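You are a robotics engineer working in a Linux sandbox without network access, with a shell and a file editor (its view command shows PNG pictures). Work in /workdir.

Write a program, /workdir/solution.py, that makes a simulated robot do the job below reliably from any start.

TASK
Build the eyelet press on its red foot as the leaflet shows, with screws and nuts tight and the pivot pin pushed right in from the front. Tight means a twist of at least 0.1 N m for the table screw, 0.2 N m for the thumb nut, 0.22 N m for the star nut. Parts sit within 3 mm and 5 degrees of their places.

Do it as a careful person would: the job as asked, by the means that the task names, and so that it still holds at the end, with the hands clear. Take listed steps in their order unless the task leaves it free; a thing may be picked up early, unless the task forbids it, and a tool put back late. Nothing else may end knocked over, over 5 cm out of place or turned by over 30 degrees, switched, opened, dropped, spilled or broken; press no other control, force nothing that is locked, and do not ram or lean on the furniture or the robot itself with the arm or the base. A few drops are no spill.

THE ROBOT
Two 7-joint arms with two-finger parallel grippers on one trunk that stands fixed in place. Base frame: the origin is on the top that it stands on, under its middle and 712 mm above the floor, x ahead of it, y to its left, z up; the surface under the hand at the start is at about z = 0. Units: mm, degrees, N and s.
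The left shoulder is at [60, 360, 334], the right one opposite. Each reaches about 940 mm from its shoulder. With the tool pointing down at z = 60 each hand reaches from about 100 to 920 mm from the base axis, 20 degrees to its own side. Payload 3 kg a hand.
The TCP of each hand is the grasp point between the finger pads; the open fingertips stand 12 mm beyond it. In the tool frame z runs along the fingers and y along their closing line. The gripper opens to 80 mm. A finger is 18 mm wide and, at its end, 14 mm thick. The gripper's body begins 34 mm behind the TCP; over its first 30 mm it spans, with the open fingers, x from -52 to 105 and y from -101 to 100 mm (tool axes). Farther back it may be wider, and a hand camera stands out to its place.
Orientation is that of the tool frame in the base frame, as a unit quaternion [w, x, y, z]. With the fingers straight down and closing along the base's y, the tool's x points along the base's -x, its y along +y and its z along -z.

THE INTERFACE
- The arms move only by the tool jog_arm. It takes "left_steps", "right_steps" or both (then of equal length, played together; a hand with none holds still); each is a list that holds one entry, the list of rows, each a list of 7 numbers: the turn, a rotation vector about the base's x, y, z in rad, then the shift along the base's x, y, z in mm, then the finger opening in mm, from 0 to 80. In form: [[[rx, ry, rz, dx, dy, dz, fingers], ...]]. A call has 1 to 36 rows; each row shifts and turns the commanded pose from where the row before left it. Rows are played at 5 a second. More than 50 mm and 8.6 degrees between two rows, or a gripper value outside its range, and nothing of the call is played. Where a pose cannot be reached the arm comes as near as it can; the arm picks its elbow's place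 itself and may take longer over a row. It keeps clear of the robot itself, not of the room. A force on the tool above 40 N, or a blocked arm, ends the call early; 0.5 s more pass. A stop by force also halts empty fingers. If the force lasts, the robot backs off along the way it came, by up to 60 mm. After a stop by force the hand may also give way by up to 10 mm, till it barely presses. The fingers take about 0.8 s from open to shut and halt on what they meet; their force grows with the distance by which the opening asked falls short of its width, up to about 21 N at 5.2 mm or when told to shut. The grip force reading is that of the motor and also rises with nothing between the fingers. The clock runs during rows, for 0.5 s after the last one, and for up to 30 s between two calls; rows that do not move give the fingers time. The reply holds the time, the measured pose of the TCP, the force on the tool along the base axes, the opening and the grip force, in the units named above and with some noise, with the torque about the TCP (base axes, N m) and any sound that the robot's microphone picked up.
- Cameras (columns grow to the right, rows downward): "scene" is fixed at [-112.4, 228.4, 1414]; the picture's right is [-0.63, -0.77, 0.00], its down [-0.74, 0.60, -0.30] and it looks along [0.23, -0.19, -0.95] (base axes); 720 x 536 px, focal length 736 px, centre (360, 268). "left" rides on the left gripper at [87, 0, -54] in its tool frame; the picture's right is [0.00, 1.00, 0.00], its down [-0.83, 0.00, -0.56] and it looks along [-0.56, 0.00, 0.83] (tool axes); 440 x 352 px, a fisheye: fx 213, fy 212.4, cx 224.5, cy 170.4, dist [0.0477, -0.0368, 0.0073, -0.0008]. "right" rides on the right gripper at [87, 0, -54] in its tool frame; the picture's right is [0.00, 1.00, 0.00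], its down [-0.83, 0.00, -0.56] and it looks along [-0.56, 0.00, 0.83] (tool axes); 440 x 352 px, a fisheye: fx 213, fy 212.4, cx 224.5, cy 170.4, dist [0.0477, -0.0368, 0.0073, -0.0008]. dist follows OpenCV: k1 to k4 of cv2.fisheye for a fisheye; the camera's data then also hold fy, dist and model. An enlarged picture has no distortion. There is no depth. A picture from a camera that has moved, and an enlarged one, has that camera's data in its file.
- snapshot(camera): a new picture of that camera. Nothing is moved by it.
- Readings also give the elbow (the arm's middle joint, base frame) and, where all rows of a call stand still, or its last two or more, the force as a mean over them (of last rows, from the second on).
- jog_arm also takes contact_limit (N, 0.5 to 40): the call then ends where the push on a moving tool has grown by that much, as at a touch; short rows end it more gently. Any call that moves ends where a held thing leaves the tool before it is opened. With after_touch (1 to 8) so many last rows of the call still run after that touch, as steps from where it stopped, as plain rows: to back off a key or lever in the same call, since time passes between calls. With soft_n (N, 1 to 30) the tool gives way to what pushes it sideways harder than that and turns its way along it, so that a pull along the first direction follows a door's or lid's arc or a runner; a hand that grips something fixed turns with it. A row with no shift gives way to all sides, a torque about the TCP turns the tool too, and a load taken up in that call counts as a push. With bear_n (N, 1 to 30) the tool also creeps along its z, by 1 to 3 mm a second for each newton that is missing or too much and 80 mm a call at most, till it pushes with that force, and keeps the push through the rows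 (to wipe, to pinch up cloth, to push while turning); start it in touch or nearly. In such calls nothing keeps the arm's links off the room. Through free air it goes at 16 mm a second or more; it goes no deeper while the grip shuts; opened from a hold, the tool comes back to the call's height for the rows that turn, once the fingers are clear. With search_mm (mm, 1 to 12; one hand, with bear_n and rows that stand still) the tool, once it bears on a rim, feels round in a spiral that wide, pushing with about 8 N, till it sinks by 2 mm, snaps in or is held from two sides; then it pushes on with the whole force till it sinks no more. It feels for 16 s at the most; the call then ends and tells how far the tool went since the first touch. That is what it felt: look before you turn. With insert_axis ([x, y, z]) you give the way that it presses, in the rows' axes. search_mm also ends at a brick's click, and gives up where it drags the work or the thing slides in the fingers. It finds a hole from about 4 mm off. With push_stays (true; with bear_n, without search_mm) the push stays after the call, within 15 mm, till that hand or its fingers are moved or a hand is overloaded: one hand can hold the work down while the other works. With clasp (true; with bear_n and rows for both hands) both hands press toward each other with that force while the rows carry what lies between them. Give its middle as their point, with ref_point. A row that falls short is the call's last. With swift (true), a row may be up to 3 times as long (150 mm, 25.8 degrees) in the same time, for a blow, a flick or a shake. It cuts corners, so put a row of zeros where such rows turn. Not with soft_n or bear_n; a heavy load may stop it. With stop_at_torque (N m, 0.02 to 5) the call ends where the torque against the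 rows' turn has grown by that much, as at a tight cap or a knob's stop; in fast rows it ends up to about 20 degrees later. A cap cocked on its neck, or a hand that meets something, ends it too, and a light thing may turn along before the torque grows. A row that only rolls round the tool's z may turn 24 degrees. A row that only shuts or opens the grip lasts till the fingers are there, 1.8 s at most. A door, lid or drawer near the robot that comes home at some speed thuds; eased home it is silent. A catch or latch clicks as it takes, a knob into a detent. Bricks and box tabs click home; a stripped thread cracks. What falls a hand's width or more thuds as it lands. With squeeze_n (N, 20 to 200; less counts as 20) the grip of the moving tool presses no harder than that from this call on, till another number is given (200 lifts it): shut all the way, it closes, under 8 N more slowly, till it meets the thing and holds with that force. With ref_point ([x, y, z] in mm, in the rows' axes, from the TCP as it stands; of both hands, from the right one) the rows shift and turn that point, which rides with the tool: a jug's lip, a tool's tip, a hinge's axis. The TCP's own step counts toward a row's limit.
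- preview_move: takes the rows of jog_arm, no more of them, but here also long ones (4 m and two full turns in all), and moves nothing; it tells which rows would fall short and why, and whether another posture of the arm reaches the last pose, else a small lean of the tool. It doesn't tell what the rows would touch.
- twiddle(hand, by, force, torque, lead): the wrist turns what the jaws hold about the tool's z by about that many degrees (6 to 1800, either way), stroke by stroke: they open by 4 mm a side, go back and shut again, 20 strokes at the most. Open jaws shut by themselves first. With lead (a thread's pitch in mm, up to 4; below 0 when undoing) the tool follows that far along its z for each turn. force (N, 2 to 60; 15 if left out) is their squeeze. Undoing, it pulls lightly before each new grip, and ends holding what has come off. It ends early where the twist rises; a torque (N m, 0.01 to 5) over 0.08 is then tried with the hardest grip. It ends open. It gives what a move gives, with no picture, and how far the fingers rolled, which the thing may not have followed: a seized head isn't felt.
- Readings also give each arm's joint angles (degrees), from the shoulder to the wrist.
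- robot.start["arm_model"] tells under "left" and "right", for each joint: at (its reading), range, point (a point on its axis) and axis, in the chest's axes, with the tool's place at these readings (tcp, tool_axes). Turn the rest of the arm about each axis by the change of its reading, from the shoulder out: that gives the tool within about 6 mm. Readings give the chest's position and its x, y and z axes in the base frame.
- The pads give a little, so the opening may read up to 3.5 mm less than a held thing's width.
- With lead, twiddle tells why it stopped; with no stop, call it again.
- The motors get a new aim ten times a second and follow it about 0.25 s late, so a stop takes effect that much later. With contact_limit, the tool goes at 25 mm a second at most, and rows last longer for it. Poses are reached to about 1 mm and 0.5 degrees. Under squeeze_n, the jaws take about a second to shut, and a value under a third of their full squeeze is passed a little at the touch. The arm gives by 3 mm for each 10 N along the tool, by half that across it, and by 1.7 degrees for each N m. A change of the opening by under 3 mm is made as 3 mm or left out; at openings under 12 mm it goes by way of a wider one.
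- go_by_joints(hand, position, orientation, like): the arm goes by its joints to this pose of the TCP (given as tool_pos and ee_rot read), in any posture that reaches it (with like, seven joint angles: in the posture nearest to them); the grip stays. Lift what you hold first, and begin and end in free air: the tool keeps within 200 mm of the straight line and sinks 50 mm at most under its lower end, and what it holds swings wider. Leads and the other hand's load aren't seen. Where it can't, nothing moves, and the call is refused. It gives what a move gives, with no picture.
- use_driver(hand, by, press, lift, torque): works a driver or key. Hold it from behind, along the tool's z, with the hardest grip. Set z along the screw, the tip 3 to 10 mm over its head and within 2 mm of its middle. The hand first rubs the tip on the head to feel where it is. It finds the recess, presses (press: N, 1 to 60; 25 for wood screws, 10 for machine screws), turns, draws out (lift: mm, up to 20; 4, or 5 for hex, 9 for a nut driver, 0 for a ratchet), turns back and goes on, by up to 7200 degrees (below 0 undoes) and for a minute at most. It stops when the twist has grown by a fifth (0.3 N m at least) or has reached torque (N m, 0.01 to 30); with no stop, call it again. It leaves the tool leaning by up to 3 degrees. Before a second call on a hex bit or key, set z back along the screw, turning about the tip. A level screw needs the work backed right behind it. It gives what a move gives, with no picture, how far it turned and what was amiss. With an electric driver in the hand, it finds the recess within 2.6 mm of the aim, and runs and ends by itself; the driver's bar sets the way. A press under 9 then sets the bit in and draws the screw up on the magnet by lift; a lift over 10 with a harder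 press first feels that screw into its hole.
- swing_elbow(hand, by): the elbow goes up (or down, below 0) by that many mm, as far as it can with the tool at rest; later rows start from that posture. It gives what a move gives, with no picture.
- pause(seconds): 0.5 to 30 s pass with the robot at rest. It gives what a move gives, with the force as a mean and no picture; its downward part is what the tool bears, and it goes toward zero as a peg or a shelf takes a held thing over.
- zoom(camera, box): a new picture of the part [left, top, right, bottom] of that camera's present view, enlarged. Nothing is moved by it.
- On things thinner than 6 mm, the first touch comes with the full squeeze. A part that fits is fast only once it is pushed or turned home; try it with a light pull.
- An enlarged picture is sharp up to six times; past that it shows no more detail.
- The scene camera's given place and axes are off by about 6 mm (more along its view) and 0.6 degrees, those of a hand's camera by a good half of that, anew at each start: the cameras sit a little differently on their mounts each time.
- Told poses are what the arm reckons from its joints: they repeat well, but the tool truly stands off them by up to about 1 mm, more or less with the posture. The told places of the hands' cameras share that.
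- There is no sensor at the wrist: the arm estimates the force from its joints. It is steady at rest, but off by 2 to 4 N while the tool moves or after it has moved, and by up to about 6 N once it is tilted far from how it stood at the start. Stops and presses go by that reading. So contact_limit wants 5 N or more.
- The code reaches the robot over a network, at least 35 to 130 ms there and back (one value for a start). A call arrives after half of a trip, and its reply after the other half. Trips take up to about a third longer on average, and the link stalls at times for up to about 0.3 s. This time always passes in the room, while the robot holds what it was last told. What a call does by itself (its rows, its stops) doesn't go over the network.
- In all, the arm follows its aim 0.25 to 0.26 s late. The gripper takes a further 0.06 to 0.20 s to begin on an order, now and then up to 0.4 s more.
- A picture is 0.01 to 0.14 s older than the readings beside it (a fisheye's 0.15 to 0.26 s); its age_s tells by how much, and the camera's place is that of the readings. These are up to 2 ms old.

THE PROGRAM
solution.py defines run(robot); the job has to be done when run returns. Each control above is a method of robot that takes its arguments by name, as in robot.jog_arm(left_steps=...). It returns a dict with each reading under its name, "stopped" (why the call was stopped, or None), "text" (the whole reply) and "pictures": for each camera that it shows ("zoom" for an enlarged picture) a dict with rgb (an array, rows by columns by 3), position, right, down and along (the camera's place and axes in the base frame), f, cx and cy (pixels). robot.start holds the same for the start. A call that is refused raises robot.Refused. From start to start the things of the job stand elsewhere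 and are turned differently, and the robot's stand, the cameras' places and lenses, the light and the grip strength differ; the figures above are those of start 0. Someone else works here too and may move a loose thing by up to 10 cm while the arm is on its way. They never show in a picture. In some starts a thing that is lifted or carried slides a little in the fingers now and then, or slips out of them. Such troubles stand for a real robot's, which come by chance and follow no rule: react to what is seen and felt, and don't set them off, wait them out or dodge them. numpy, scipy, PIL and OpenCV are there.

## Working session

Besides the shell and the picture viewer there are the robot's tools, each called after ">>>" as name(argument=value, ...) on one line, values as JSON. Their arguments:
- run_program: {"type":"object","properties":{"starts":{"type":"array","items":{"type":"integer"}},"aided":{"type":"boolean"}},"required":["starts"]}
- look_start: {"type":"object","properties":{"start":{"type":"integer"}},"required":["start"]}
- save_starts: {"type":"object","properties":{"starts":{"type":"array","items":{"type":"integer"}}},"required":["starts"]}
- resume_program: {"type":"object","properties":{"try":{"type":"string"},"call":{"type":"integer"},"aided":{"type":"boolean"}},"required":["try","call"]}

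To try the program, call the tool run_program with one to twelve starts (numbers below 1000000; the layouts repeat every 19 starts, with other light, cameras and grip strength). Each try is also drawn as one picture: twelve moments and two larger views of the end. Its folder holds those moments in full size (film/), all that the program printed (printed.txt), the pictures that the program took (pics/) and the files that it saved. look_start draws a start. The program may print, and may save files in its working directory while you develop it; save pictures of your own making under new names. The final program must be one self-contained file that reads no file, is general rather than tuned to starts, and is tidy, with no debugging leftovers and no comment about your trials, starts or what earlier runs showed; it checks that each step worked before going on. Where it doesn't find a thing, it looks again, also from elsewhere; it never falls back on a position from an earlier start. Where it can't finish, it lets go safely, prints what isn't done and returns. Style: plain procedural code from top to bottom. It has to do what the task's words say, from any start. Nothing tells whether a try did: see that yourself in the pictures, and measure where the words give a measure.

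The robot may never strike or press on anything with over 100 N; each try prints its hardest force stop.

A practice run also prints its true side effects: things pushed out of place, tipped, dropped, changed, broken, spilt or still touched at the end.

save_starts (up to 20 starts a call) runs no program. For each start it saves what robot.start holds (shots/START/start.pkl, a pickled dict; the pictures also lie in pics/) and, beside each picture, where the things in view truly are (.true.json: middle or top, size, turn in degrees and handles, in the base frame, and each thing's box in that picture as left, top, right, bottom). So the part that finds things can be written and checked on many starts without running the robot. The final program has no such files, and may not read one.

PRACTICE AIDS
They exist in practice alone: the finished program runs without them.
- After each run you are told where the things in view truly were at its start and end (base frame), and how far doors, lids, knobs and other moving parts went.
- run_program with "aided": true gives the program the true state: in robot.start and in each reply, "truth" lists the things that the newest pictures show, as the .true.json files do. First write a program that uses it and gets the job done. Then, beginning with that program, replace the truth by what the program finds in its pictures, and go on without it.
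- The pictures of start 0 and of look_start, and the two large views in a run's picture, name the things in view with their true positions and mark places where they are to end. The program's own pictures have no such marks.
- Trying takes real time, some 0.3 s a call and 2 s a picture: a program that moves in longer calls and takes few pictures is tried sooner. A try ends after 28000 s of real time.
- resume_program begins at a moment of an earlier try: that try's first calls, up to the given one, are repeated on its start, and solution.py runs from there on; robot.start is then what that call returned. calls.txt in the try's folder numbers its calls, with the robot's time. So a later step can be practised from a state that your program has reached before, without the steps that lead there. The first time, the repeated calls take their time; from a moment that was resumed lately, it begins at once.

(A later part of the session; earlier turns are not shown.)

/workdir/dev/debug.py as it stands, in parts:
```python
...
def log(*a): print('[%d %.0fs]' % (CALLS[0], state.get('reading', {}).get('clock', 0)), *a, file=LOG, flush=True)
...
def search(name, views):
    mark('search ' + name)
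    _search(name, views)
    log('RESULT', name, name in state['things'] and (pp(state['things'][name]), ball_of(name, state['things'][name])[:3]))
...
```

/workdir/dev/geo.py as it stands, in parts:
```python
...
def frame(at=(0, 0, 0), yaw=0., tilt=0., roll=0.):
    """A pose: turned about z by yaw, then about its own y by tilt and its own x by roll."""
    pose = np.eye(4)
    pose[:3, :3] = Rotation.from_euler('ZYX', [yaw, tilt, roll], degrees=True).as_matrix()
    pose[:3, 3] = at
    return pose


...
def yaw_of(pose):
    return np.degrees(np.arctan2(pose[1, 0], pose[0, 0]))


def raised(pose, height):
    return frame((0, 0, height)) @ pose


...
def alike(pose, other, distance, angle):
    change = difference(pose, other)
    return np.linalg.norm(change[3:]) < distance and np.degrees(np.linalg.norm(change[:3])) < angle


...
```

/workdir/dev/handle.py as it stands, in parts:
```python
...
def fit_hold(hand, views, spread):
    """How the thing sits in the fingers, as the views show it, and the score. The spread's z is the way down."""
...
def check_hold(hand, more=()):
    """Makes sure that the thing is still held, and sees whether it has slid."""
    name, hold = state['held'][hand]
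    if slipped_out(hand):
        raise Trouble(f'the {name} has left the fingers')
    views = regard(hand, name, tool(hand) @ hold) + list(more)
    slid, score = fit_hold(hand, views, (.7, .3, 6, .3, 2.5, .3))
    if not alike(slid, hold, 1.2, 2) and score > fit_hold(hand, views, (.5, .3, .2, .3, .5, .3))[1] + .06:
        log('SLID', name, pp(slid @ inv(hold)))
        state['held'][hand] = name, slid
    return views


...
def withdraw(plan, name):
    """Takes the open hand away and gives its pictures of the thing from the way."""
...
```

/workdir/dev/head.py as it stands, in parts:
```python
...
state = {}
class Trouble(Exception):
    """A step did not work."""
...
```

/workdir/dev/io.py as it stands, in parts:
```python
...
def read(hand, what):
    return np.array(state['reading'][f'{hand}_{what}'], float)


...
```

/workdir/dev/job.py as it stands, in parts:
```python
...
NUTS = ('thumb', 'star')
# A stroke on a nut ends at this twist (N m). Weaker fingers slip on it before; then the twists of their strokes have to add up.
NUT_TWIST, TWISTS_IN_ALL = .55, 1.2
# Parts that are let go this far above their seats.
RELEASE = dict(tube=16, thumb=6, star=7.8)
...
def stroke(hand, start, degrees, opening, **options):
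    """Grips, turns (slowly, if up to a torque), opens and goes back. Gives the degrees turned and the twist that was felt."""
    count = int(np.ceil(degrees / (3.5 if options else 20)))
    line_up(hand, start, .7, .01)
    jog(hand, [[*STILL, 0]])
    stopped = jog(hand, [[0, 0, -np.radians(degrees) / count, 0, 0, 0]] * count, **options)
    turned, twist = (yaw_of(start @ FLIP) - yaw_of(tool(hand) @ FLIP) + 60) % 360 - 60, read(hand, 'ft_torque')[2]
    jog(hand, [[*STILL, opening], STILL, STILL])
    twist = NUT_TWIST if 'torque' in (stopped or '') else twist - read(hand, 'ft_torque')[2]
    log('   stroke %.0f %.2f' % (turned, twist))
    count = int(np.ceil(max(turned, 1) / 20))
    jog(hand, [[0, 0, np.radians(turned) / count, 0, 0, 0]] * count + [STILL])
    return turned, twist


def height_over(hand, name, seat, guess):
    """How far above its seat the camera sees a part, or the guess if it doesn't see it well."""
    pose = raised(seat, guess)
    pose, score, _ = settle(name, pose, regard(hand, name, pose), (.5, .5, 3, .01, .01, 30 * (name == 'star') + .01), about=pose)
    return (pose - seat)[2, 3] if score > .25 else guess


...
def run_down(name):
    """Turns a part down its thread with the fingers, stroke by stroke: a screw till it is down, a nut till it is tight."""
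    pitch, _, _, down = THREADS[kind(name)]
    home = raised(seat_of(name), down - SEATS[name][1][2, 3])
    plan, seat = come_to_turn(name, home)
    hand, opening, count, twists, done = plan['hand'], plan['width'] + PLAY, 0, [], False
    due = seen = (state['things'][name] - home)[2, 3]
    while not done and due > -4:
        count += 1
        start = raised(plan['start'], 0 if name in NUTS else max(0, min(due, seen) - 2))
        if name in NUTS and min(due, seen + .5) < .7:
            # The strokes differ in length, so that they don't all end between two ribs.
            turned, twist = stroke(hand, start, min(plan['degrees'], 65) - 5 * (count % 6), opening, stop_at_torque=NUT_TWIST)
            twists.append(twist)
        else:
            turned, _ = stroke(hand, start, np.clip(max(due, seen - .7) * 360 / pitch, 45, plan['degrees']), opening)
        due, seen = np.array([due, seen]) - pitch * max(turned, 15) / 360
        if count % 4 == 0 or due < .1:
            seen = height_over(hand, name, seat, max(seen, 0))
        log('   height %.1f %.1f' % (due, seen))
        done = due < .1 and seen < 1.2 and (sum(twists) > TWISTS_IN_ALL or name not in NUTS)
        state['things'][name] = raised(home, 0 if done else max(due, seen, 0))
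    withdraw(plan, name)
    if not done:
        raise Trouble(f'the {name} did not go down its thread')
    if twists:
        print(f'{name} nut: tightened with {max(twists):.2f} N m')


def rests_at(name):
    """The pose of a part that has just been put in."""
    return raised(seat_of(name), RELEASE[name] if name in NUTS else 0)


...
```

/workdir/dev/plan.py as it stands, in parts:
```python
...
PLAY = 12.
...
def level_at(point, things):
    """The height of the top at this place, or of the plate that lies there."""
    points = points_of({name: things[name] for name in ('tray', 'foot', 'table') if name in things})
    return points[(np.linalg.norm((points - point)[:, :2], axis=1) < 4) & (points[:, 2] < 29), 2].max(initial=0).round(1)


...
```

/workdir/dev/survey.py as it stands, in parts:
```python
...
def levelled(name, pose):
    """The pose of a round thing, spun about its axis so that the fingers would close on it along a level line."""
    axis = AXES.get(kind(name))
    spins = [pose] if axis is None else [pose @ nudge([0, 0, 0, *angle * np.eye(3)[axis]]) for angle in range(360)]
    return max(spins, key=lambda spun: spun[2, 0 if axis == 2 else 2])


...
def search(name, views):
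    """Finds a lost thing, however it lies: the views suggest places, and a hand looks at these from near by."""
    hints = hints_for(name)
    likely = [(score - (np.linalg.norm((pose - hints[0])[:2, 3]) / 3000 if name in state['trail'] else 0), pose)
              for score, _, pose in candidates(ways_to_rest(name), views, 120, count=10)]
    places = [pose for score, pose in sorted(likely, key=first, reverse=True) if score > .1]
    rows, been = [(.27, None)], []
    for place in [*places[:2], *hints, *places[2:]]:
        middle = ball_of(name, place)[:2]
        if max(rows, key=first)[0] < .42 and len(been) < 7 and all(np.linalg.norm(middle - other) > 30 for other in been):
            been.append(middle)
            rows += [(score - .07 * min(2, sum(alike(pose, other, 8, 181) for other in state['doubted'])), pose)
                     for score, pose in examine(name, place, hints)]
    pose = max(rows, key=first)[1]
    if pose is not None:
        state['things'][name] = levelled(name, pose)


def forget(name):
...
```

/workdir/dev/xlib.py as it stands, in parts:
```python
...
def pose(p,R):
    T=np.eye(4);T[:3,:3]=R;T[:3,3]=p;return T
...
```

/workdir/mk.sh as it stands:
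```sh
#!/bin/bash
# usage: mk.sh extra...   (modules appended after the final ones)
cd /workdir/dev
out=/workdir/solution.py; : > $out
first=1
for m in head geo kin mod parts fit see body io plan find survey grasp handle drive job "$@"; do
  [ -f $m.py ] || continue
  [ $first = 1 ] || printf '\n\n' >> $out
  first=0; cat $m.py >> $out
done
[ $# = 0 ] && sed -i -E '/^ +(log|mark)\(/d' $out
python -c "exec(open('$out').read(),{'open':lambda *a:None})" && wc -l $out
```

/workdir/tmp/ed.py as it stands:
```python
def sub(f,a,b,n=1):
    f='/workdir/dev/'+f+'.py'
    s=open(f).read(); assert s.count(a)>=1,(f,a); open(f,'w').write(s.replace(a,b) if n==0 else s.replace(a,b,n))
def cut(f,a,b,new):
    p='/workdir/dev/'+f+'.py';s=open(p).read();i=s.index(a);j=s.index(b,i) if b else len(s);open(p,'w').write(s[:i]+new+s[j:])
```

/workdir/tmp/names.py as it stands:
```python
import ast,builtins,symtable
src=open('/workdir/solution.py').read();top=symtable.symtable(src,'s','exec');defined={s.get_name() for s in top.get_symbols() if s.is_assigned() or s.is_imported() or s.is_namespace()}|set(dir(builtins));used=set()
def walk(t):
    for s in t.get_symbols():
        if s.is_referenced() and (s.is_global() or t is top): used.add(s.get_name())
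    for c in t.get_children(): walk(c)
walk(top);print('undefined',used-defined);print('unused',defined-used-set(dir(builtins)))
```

```bash
cd /workdir && python - <<'P'
import sys; sys.path.insert(0,'tmp')
from ed import *
sub('job',"""# A stroke on a nut ends at this twist (N m). Weaker fingers slip on it before; then the twists of their strokes have to add up.
NUT_TWIST, TWISTS_IN_ALL = .55, 1.2
""","""# A stroke on a nut ends at a twist (N m) that is lowered from the first figure to the second if the fingers slip before it.
NUT_TWIST, LEAST_NUT_TWIST = .55, .3
# A nut bears on its seat once the twists of its strokes add up to this.
TWISTS_IN_ALL = 1.2
""")
sub('job',"twist = NUT_TWIST if 'torque'","twist = options['stop_at_torque'] if options and 'torque'")
cut('job',"    hand, opening, count, twists, done =","def rests_at","""    hand, opening, count, done = plan['hand'], plan['width'] + PLAY, 0, False
    limit, twists, reached = NUT_TWIST, 0, []
    due = seen = (state['things'][name] - home)[2, 3]
    while not done and due > -7:
        count += 1
        start = raised(plan['start'], 0 if name in NUTS else max(0, min(due, seen) - 2))
        if name in NUTS and min(due, seen + .5) < .7:
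            # The strokes differ in length, so that they don't all end between two ribs.
            turned, twist = stroke(hand, start, min(plan['degrees'], 65) - 5 * (count % 6), opening, stop_at_torque=limit)
            twists += twist
            if twist >= limit:
                reached.append(limit)
            elif twists > TWISTS_IN_ALL or due < -3:
                limit = max(limit - .02, LEAST_NUT_TWIST)
        else:
            turned, _ = stroke(hand, start, np.clip(max(due, seen - .7) * 360 / pitch, 45, plan['degrees']), opening)
        due, seen = np.array([due, seen]) - pitch * max(turned, 15) / 360
        if count % 4 == 0 or due < .1:
            seen = height_over(hand, name, seat, max(seen, 0))
        log('   height %.1f %.1f' % (due, seen))
        done = due < .1 and seen < 1.2 and (name not in NUTS or len(reached) >= 3)
        state['things'][name] = raised(home, 0 if done else max(due, seen, 0))
    withdraw(plan, name)
    if not done:
        raise Trouble(f'the {name} did not go down its thread or did not get tight')
    if reached:
        print(f'{name} nut: tightened with {reached[-1]:.2f} N m')


""")
sub('survey',"""    if pose is not None:
        state['things'][name] = levelled(name, pose)
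""","""    if pose is not None:
        standing = frame((*pose[:2, 3], level_at(pose[:3, 3], state['things'])), yaw_of(pose))
        state['things'][name] = levelled(name, standing if alike(pose, standing, 2.5, 4) else pose)
""")
P
grep -n "def alike" -A4 dev/geo.py; grep -n "def yaw_of" -A3 dev/geo.py
cat > tmp/slid.py <<'P'
import glob,re
for f in sorted(glob.glob('runs/04[0-2]*/log.txt')+glob.glob('runs/06[2-9]*/log.txt')):
    L=open(f).read().split('\n');ev=[];prev=None
    for l in L:
        m=re.search(r'fit (\w+) (\[.*?\]) hold d \[(.*?)\].*score (\S+)',l)
        if m:
            cur=(m[1],m[2],float(m[3].split()[2]),float(m[4]))
            if prev and prev[:2]==cur[:2] and abs(prev[2])>2: ev.append('%.1f/%.2f'%(prev[2],prev[3]-cur[3]))
            prev=cur
        elif 'SLID' in l: ev.append('S')
        elif '] take ' in l: ev=[]
        elif re.search(r'\] left ',l) or 'did not go home' in l:
            if ev: print(f[5:18],prev[0],*ev,l.split('] ')[1][:10])
            ev=[]
P
python tmp/slid.py
```

```text
41:def alike(pose, other, distance, angle):
42-    change = difference(pose, other)
43-    return np.linalg.norm(change[3:]) < distance and np.degrees(np.linalg.norm(change[:3])) < angle
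44-
45-
28:def yaw_of(pose):
29-    return np.degrees(np.arctan2(pose[1, 0], pose[0, 0]))
30-
31-
041_start73/l screw2 S -3.0/0.01 left -0.19
041_start73/l guide S left 0.152
041_start73/l ram S TROUBLE mo
041_start76/l guide 3.3/0.39 S left -0.09
041_start76/l spring -3.0/0.08 S left 0.246
042_start101/ guide 2.3/0.31 S left -0.11
042_start101/ tube 2.0/0.44 S left 15.75
042_start101/ arm 15.9/0.20 S left 1.228
042_start101/ collar 6.2/0.32 S left -1.34
042_start101/ ram 4.2/0.37 S left -1.95
042_start103/ screw2 S left -1.15
042_start103/ collar 4.0/0.57 S left 1.239
042_start105/ anvil S left -0.97
042_start105/ lever 2.7/0.13 S left -1.23
042_start107/ screw2 -3.1/-0.03 left 0.183
042_start96/l ram S left -1.15
042_start97/l screw2 -5.6/-0.04 left -0.03
042_start97/l anvil 2.1/0.19 S left -1.94
062_start109/ guide S left 0.266
062_start109/ collar S TROUBLE mo
062_start110/ lever S left 0.010
062_start112/ lever 3.5/0.05 4.4/0.04 TROUBLE mo
062_start112/ lever 4.4/0.06 TROUBLE mo
062_start114/ thumb S left 7.359
```

```bash
cd /workdir && python - <<'P'
import sys; sys.path.insert(0,'tmp')
from ed import *
sub('handle',"""    if not alike(slid, hold, 1.2, 2) and score > fit_hold(hand, views, (.5, .3, .2, .3, .5, .3))[1] + .06:
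""","""    lead = .06 if alike(slid, hold, 3, 181) else .03
    if not alike(slid, hold, 1.2, 2) and score > fit_hold(hand, views, (.5, .3, .2, .3, .5, .3))[1] + lead:
""")
P
cat dev/geo.py dev/kin.py dev/see.py dev/find.py | cut -c1-170
```

```text
AHEAD, LEFT, UP = np.eye(3)


def frame(at=(0, 0, 0), yaw=0., tilt=0., roll=0.):
    """A pose: turned about z by yaw, then about its own y by tilt and its own x by roll."""
    pose = np.eye(4)
    pose[:3, :3] = Rotation.from_euler('ZYX', [yaw, tilt, roll], degrees=True).as_matrix()
    pose[:3, 3] = at
    return pose


def nudge(step):
    """The pose that shifts by step[:3] (mm) and turns by the rotation vector step[3:] (degrees)."""
    pose = np.eye(4)
    pose[:3, :3] = cv2.Rodrigues(np.radians(np.array(step[3:], float)))[0]
    pose[:3, 3] = step[:3]
    return pose


def inv(pose):
    return np.linalg.inv(pose)


def carry(pose, points):
    return np.asarray(points, float) @ pose[:3, :3].T + pose[:3, 3]


def yaw_of(pose):
    return np.degrees(np.arctan2(pose[1, 0], pose[0, 0]))


def raised(pose, height):
    return frame((0, 0, height)) @ pose


def difference(pose, target):
    """The turn (rad) and shift from one pose to another, as in a row."""
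    return np.r_[Rotation.from_matrix(target[:3, :3] @ pose[:3, :3].T).as_rotvec(), target[:3, 3] - pose[:3, 3]]


def alike(pose, other, distance, angle):
    change = difference(pose, other)
    return np.linalg.norm(change[3:]) < distance and np.degrees(np.linalg.norm(change[:3])) < angle


def first(row):
    return row[0]
SHOULDER = {'left': np.array([60., 360., 334.]), 'right': np.array([60., -360., 334.])}
MIRROR = {'left': np.array([-1., 1, -1, 1, -1, 1, -1]), 'right': np.ones(7)}
JOINT_RANGE = np.array([[-164., 164], [-99, 99], [-164, 164], [6, 174], [-164, 164], [-33, 179], [-209, 119]])
UPPER, FORE, CRANK, WRIST, HAND = 316., 384., 82.5, 88., 207.


def dot(a, b):
    return (a * b).sum(-1)


def unit(v):
    return v / (np.linalg.norm(v, axis=-1, keepdims=True) + 1e-12)


def spin(v, axis, angle):
    """Turns vectors that stand square to the axis about it (rad)."""
    return v * np.cos(angle)[..., None] + np.cross(axis, v) * np.sin(angle)[..., None]


def angle_about(axis, a, b):
    return np.arctan2(dot(axis, np.cross(a, b)), dot(a, b))


def forward(hand, joints):
    """Tool poses (n, 4, 4) and the arm's skeleton for rows of joint angles."""
    q = np.radians(np.atleast_2d(joints) * MIRROR[hand]).T
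    up = np.tile([0., 0, 1], (q.shape[1], 1))
    axis2 = spin(np.tile([0., 1, 0], (q.shape[1], 1)), up, q[0])
    upper = spin(up, axis2, q[1])
    axis4 = spin(axis2, upper, q[2])
    fore = spin(upper, axis4, q[3])
    axis6 = spin(axis4, fore, q[4])
    z = spin(fore, axis6, q[5])
    back = np.cross(axis6, z)
    x = spin(back, z, q[6])
    top = SHOULDER[hand] + UPPER * upper
    elbow = top + CRANK * np.cross(axis4, upper)
    root = elbow - CRANK * np.cross(axis4, fore)
    wrist = root + FORE * fore
    knuckle = wrist - WRIST * back
    poses = np.tile(np.eye(4), (len(z), 1, 1))
    poses[:, :3] = np.stack([x, np.cross(z, x), z, knuckle + HAND * z], -1)
    return poses, dict(top=top, elbow=elbow, root=root, wrist=wrist, knuckle=knuckle,
                       axis2=axis2, axis4=axis4, axis6=axis6, upper=upper, fore=fore)


def inverse(hand, pose, last=np.arange(-207., 119, 4)):
    """All elbow-up postures that reach the pose, one or two for each angle of the last joint."""
    z = np.tile(pose[:3, 2], (len(last), 1))
    back = spin(np.tile(pose[:3, 0], (len(last), 1)), z, -np.radians(last) * MIRROR[hand][6])
    axis6 = np.cross(z, back)
    reach = pose[:3, 3] - HAND * z + WRIST * back - SHOULDER[hand]
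    d = np.linalg.norm(reach, axis=1)
    n = reach / d[:, None]
    a, b = np.hypot(UPPER, CRANK), np.hypot(FORE, CRANK)
    found = []
    with np.errstate(invalid='ignore', divide='ignore'):
        alpha = np.arccos((a * a + d * d - b * b) / (2 * a * d)) + np.arctan2(CRANK, UPPER)
        beta = np.arccos((b * b + d * d - a * a) / (2 * b * d)) + np.arctan2(CRANK, FORE)
        across = axis6 - n * dot(n, axis6)[:, None]
        swivel = np.arccos(dot(n, axis6) / np.tan(beta) / np.linalg.norm(across, axis=1))
        for side in (1, -1):
            out = spin(unit(across), n, side * swivel)
            upper = n * np.cos(alpha)[:, None] + out * np.sin(alpha)[:, None]
            fore = n * np.cos(beta)[:, None] - out * np.sin(beta)[:, None]
            axis4 = np.cross(out, n)
            for flip in (1, -1):
                q1 = np.arctan2(flip * upper[:, 1], flip * upper[:, 0])
                axis2 = np.stack([-np.sin(q1), np.cos(q1), 0 * q1], -1)
                q6 = (angle_about(axis6, fore, z) + 1.) % (2 * np.pi) - 1.
                q = np.stack([q1, flip * np.arccos(upper[:, 2]), angle_about(upper, axis2, axis4), alpha + beta,
                              angle_about(fore, axis4, axis6), q6, q1], -1)
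                q = np.degrees(q) * MIRROR[hand]
                q[:, 6] = last
                found.append(q[(joint_room(q) > 0) & (out[:, 2] > 0)])
    return np.concatenate(found)


def joint_room(q):
    return np.minimum(q - JOINT_RANGE[:, 0], JOINT_RANGE[:, 1] - q).min(-1)
def camera_pose(picture):
    pose = frame(picture['position'])
    pose[:3, :3] = Rotation.from_matrix(np.array([picture[k] for k in ('right', 'down', 'along')]).T).as_matrix()
    return pose


def make_view(camera, picture):
    """A picture with what the searches and fits need of it."""
    tone = cv2.GaussianBlur(np.log(picture['rgb'].astype(np.float32) + 25), (0, 0), .9)
    pixels = tone[::4, ::4].reshape(-1, 3)
    light = pixels.sum(1)
    white = np.median(pixels[(light >= np.quantile(light, .6)) & (light <= np.quantile(light, .95))], axis=0)
    state['whites'][camera].append(white)
    usual = np.median(state['whites'][camera][:30], axis=0)
    white = white if np.ptp(white - usual) < .12 else usual
    grain = np.quantile(np.linalg.norm(tone[::3, 2:] - tone[::3, :-2], axis=2), .35)
    return dict(camera=camera, told=camera_pose(picture), f=picture['f'], centre=np.array([picture['cx'], picture['cy']]), tone=tone,
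                size=np.array(tone.shape[1::-1]), white=white, grain=max(.003, float(grain)))


def eye_of(view):
    return view['told'] @ state['mount'][view['camera']]


def colours_of(view, pixels=None):
    """Lightness, warmth and redness against the picture's white."""
    tone = view['tone'] if pixels is None else view['tone'][pixels[:, 1], pixels[:, 0]]
    return (tone - view['white']) @ np.float32([[1 / 3, 1, .5], [1 / 3, 0, -1], [1 / 3, -1, .5]])


def colour_match(name, colours):
    low, high = np.float32(COLOURS[kind(name)]).T
    off = np.maximum(np.maximum(low - colours, colours - high), 0) / np.float32([.25, .12, .1])
    return np.exp(-.5 * dot(off, off))


def edge_maps(view, spread):
    """How clearly each pixel lies near an edge that runs in each of eight directions."""
    dx, dy = (cv2.Sobel(view['tone'], cv2.CV_32F, *order) / (4 * view['grain']) for order in ((1, 0), (0, 1)))
    xx, yy, xy = dot(dx, dx), dot(dy, dy), dot(dx, dy)
    power = xx + yy
    ridge = power / (power + 60) * (power > .6 * cv2.dilate(power, np.ones((5, 5))))
    double = np.arctan2(2 * xy, xx - yy)
    disk = cv2.getStructuringElement(cv2.MORPH_ELLIPSE, (2 * spread + 1,) * 2)
    maps = [cv2.dilate(ridge * np.clip(2.5 * np.cos(double - np.float32(k * np.pi / 4)) - 1.3, 0, 1), disk) for k in range(8)]
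    return {kind: m - .7 * cv2.blur(m, (12 * spread + 1,) * 2) for kind, m in enumerate(maps)}


def unbounded(view):
    return dict(view, size=view['size'] + 4000, centre=view['centre'] + 2000)


def suggest(view, half, wanted, step):
    """For each (name, resting pose, yaws), the likeliest poses within a square of the top round the view's aim."""
    eye, centre, reach, count = eye_of(view), view['aim'] * [1, 1, 0], 75, int(half / step)
    to_camera, size = inv(eye), 2 * count + 1
    maps = edge_maps(view, int(max(1, round(.75 * step * view['f'] / carry(to_camera, centre)[2]))))
    lens = np.array([[view['f'], 0, view['centre'][0] - .5], [0, view['f'], view['centre'][1] - .5], [0, 0, 1]])
    corner, colours, layers, found = centre - np.array([1, 1, 0]) * (count + reach) * step, colours_of(view), {}, []

    def tally(kinds, points):
        levels = np.round(points[:, 2] / (5 * step)) * 5 * step
        points = points + (points - eye[:3, 3]) * ((levels - points[:, 2]) / (points[:, 2] - eye[2, 3]))[:, None]
        offsets = np.clip(np.round((points - centre)[:, :2] / step).astype(int) + reach, 0, 2 * reach)
        total = np.zeros((size, size), np.float32)
        for kind, level, (i, j) in zip(kinds, levels.tolist(), offsets.tolist()):
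            if (kind, level) not in layers:
                warp = lens @ (to_camera @ np.array([[step, 0, 0, 0], [0, step, 0, 0], [*corner[:2], level, 1]]).T)[:3]
                layers[kind, level] = cv2.warpPerspective(maps[kind], warp, (size + 2 * reach,) * 2,
                                                          flags=cv2.WARP_INVERSE_MAP | cv2.INTER_LINEAR)
            total += layers[kind, level][j:j + size, i:i + size]
        return total / len(points)
    for name, rest, yaws in wanted:
        model = model_of(name)
        maps[name] = cv2.blur(colour_match(name, colours), (3, 3))
        centred = frame(-ball_of(name, rest)[:3] * [1, 1, 0]) @ rest
        probes = model['patch'][np.linspace(0, len(model['patch']) - 1, 10).astype(int)]
        best, best_yaw = np.zeros((2, size, size), np.float32)
        for yaw in yaws:
            pose = frame(centre, yaw) @ centred
            tint = np.minimum(1, 1.5 * tally([name] * 10, carry(pose, probes)))
            if tint.max() < .7:
                continue
            index = in_sight(model, unbounded(view), to_camera @ pose)
            if len(index) < 12:
                continue
            total = np.cumsum(model['weight'][index])
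            index = index[np.searchsorted(total, (np.arange(72) + .5) / 72 * total[-1])]
            points = model['points'][index]
            along = np.subtract(*project(view, carry(to_camera @ pose, [points + model['along'][index], points])))
            kinds = np.round(np.arctan2(-along[:, 0], along[:, 1]) * 8 / np.pi).astype(int) % 8
            votes = tint * tally(kinds.tolist(), carry(pose, points))
            best_yaw[votes > best] = yaw
            best = np.maximum(best, votes)
        peaks = np.argwhere((best == cv2.dilate(best, np.ones((11, 11)))) & (best > max(.14, .75 * best.max())))
        for j, i in sorted(peaks, key=lambda peak: -best[tuple(peak)])[:3]:
            found.append((best[j, i], name, frame(centre + (np.array([i, j, count]) - count) * step, best_yaw[j, i]) @ centred))
    return found


def evidence(name, pose, view, colour_share):
    """How well a picture bears out the thing at this pose, from 0 to 1, and the share of it that is in sight."""
    model, to_camera = model_of(name), inv(eye_of(view)) @ pose
    index = in_sight(model, view, to_camera, view['blockers'])
    patch = carry(to_camera, model['patch'])
    pixels = project(view, patch[~hidden(patch, np.zeros(3), view['blockers'])]).astype(int)
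    pixels = pixels[(pixels >= 0).all(1) & (pixels < view['size']).all(1)]
    if len(index) < 12 or len(pixels) < 12:
        return 0., 0.
    weight = model['weight'][index]
    _, normal, strength = edge_profiles(model, view, to_camera, index, 8)
    peaks = np.where(strength > .8 * cv2.dilate(strength, np.ones((1, 5))), strength ** 2 / (strength ** 2 + 30), 0)
    hits = cv2.dilate(peaks, np.ones((1, 3)))
    support = hits[:, 9] - .5 * hits[:, [1, 3, 15, 17]].mean(1)
    overall = weight @ support / weight.sum()
    facing = weight * (disc(2, sides=8)[:4] @ normal.T) ** 8 / weight.sum()
    weakest = ((facing @ support + .02 * overall) / (facing.sum(1) + .02)).min()
    colour = np.median(colours_of(view, pixels), axis=0)
    share = weight.sum() / model['weight'][in_sight(model, unbounded(view), to_camera)].sum()
    return max(0., overall + weakest) / 2 * (1 - colour_share * (1 - colour_match(name, colour)) if colour_share else 1), share
CORNERS = unit(np.array([[x, y, z] for x in (-1, 0, 1) for y in (-1, 0, 1) for z in (-1, 0, 1) if 0 < x * x + y * y + z * z < 3.]))


def robot_solids(camera):
    """The planes and bounding balls of the robot's parts, as things that hide."""
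    balls = np.concatenate([STAND, *[arm_balls(hand, read(hand, 'joint angles'))[1][0, :17 if hand == camera else None] for hand in HANDS]])
    planes = np.dstack([np.tile(CORNERS, (len(balls), 1, 1)), -balls[:, :3] @ CORNERS.T - balls[:, 3:]])
    for hand in HANDS:
        boxes = hand_boxes(float(read(hand, 'width')))
        for low, high in np.r_[boxes[:4 if hand == camera else None], boxes[:3] * [1, -1, 1]]:
            middle, half = (low + high) / 2, np.abs(high - low) / 2 + .7
            planes = np.r_[planes, [np.c_[CORNERS, -CORNERS @ middle - np.abs(CORNERS) @ half] @ inv(tool(hand))]]
            balls = np.r_[balls, [[*carry(tool(hand), middle), np.linalg.norm(half)]]]
    return planes, balls


def look(camera, point, radius):
    """An enlarged picture of a point's surroundings, or None if the camera doesn't have it in view."""
    lens = state['lens'][camera]
    local = carry(inv((tool(camera) if camera in HANDS else np.eye(4)) @ lens['place'] @ state['mount'][camera]), point)
    off = np.arctan2(np.hypot(*local[:2]), local[2])
    if off > 1.2:
        return None
    if lens.get('model') == 'fisheye':
        bent, distance = off * (1 + np.dot(lens['dist'], off ** np.arange(2, 9, 2))), np.linalg.norm(local)
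    else:
        bent, distance = np.tan(off), local[2]
    pixel = lens['f'] * bent * unit(local[:2]) + [lens['cx'], lens['cy']]
    size, half = np.array(lens['rgb'].shape[1::-1]), lens['f'] * min(.8, radius / distance)
    if (pixel < 8 - .5 * half).any() or (pixel > size - 8 + .5 * half).any():
        return None
    box = np.r_[np.maximum(pixel - half, 0), np.minimum(pixel + half, size)]
    try:
        view = make_view(camera, ask('zoom', camera=camera, box=box.tolist())['pictures']['zoom'])
    except state['robot'].Refused:
        return None
    return dict(view, aim=np.array(point, float), robot=robot_solids(camera))


def pictures(camera, point, radius):
    """Like look, as a list that may be empty."""
    view = look(camera, point, radius)
    return [view] if view else []


def regard(camera, name, pose, margin=15):
    """A close picture of a thing, in a list that is empty if the camera doesn't have it in view."""
    ball = ball_of(name, pose)
    return pictures(camera, ball[:3], max(35, ball[3]) + margin)


def all_things():
    return {**state['things'], **{name: tool(hand) @ hold for hand, (name, hold) in state['held'].items()}}


def screened(view, name, pose, things):
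    """The view, with the solids that may hide this thing in it."""
    planes, balls = ([part] for part in view['robot'])
    for other, place in things.items():
        if other != name:
            planes.append(model_of(other)['planes'] @ inv(place))
            balls.append(carry_balls(place[None], model_of(other)['balls'])[0])
    planes, balls, eye = np.concatenate(planes), np.concatenate(balls), eye_of(view)
    own = ball_of(name, pose)
    sight, offsets = own[:3] - eye[:3, 3], balls[:, :3] - eye[:3, 3]
    share = np.clip(offsets @ sight / (sight @ sight), 0, 1)
    near = np.linalg.norm(offsets - share[:, None] * sight, axis=1) < balls[:, 3] + share * own[3]
    near &= (balls[:, 2] < 700) | (np.linalg.norm(offsets, axis=1) > balls[:, 3] + 70)
    return dict(view, blockers=planes[near] @ eye)


def settle(name, pose, views, spread, reaches=None, slack=0., things=None, about=None):
    """Fits a thing's pose to the views; gives it with its score and how much of the thing was in sight.

    The spread is (sideways, height, tilt, yaw), or six numbers in the frame about; slack is that of each camera place.
    """
    views = [screened(view, name, pose, all_things() if things is None else things) for view in views]
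    middle = frame(ball_of(name, pose)[:3]) if about is None else about
    spread = np.array(spread)[[0, 0, 1, 2, 2, 3]] if about is None else spread
    stops = np.unique([np.round(view['told'][:3, 3]) for view in views], axis=0, return_inverse=True)[1].ravel()
    cameras = [inv(eye_of(view)) for view in views]

    def places(x):
        moved = middle @ nudge(x[:6]) @ inv(middle) @ pose
        return moved, [nudge([*x[6 + 3 * stop:9 + 3 * stop], 0, 0, 0]) @ moved for stop in stops]
    x = fit(model_of(name), views, lambda x: [camera @ place for camera, place in zip(cameras, places(x)[1])],
            np.r_[spread, np.full(3 * stops.max() + 3, slack + .01)], reaches)
    moved, seen = places(x)
    colour_share = 0 if about is not None else .3 if things is None else 1
    score, share = np.array([evidence(name, place, view, colour_share) for place, view in zip(seen, views)]).T
    weight = np.where(share > .2, share ** 2, 0)
    return moved, score @ weight / (weight.sum() + .05), weight.sum()


def best_views(pose, views, name):
    """From each camera place, the picture that has the thing nearest its middle."""
    middle, chosen = ball_of(name, pose)[:3], {}
    for view in sorted(views, key=lambda view: -np.linalg.norm(view['aim'] - middle)):
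        pixel = project(view, carry(inv(eye_of(view)), middle))
        if (pixel > 0).all() and (pixel < view['size']).all():
            chosen[tuple(np.round(view['told'][:3, 3]))] = view
    return list(chosen.values())


def overlap(name, pose, things):
    """Whether the thing would lie inside one of the others."""
    for other, place in things.items():
        for a, b, relative in ((name, other, inv(place) @ pose), (other, name, inv(pose) @ place)):
            planes = model_of(b)['planes']
            patch, skin = (-(planes[..., :3] @ carry(relative, points[::1 + len(points) // 300]).T + planes[..., 3:]).max(1).min(0)
                           for points in (model_of(a)['patch'], model_of(a)['skin']))
            if other not in (name, 'tray') and (np.mean(patch > -1) > .4 or {a, b} <= set(SEATS) and np.mean(skin > 2.5) > .04):
                return True
    return False


def candidates(wanted, views, half, step=2., slack=1.5, count=4):
    """Rows of score, name and pose for the likeliest few of each wanted (name, resting pose, yaws); the best first."""
    guesses = sorted([(*guess, view) for view in views for guess in suggest(view, half, wanted, step)], key=lambda g: -g[0])
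    names = list(dict.fromkeys(row[0] for row in wanted))
    known, rated = without(all_things(), *names), []
    for name in names:
        spread, checked, tried = (2 * step, 4, 2 if name in LYING else .01, 4), [], []
        for _, _, pose, view in [guess for guess in guesses if guess[1] == name][:10 * count]:
            if pose[0, 3] < BACK_WALL and not overlap(name, pose, known):
                pose, score, sight = settle(name, pose, [view], (step, .1, .01, 3), (5, 3), 0, known)
                checked.append((score * min(1, 2 * sight), pose))
        for _, pose in sorted(checked, key=lambda entry: -entry[0]):
            seen = best_views(pose, views, name)
            if seen and len(tried) < count and not any(alike(pose, other, 12, 20) for other in tried):
                tried.append(pose)
                pose, score, sight = settle(name, pose, seen, spread, (10, 6, 4, 2), slack, known)
                rated.append((score * (.9 + .1 * min(sight, 2)), name, pose))
    return sorted(rated, key=lambda entry: -entry[0])


def find(names, views, half, step=2., slack=1.5):
    """Searches the views for the named things, standing upright, and notes those that it finds. Gives the names of the others."""
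    missing = list(names)
    for score, name, pose in candidates([(name, *row) for name in names for row in UPRIGHT[name]], views, half, step, slack) if names else ():
        if name in missing and score > SURE.get(name, .4) and not overlap(name, pose, without(all_things(), *missing)):
            state['things'][name] = pose
            missing.remove(name)
    return missing
```

```bash
cd /workdir && ./mk.sh && python tmp/names.py && cp solution.py final_candidate1.py && ./mk.sh debug step t2 && df -h . | tail -1
```

```text
2252 /workdir/solution.py
undefined set()
unused {'run'}
2379 /workdir/solution.py
/dev/vda        252G   16G   66G  20% /
```

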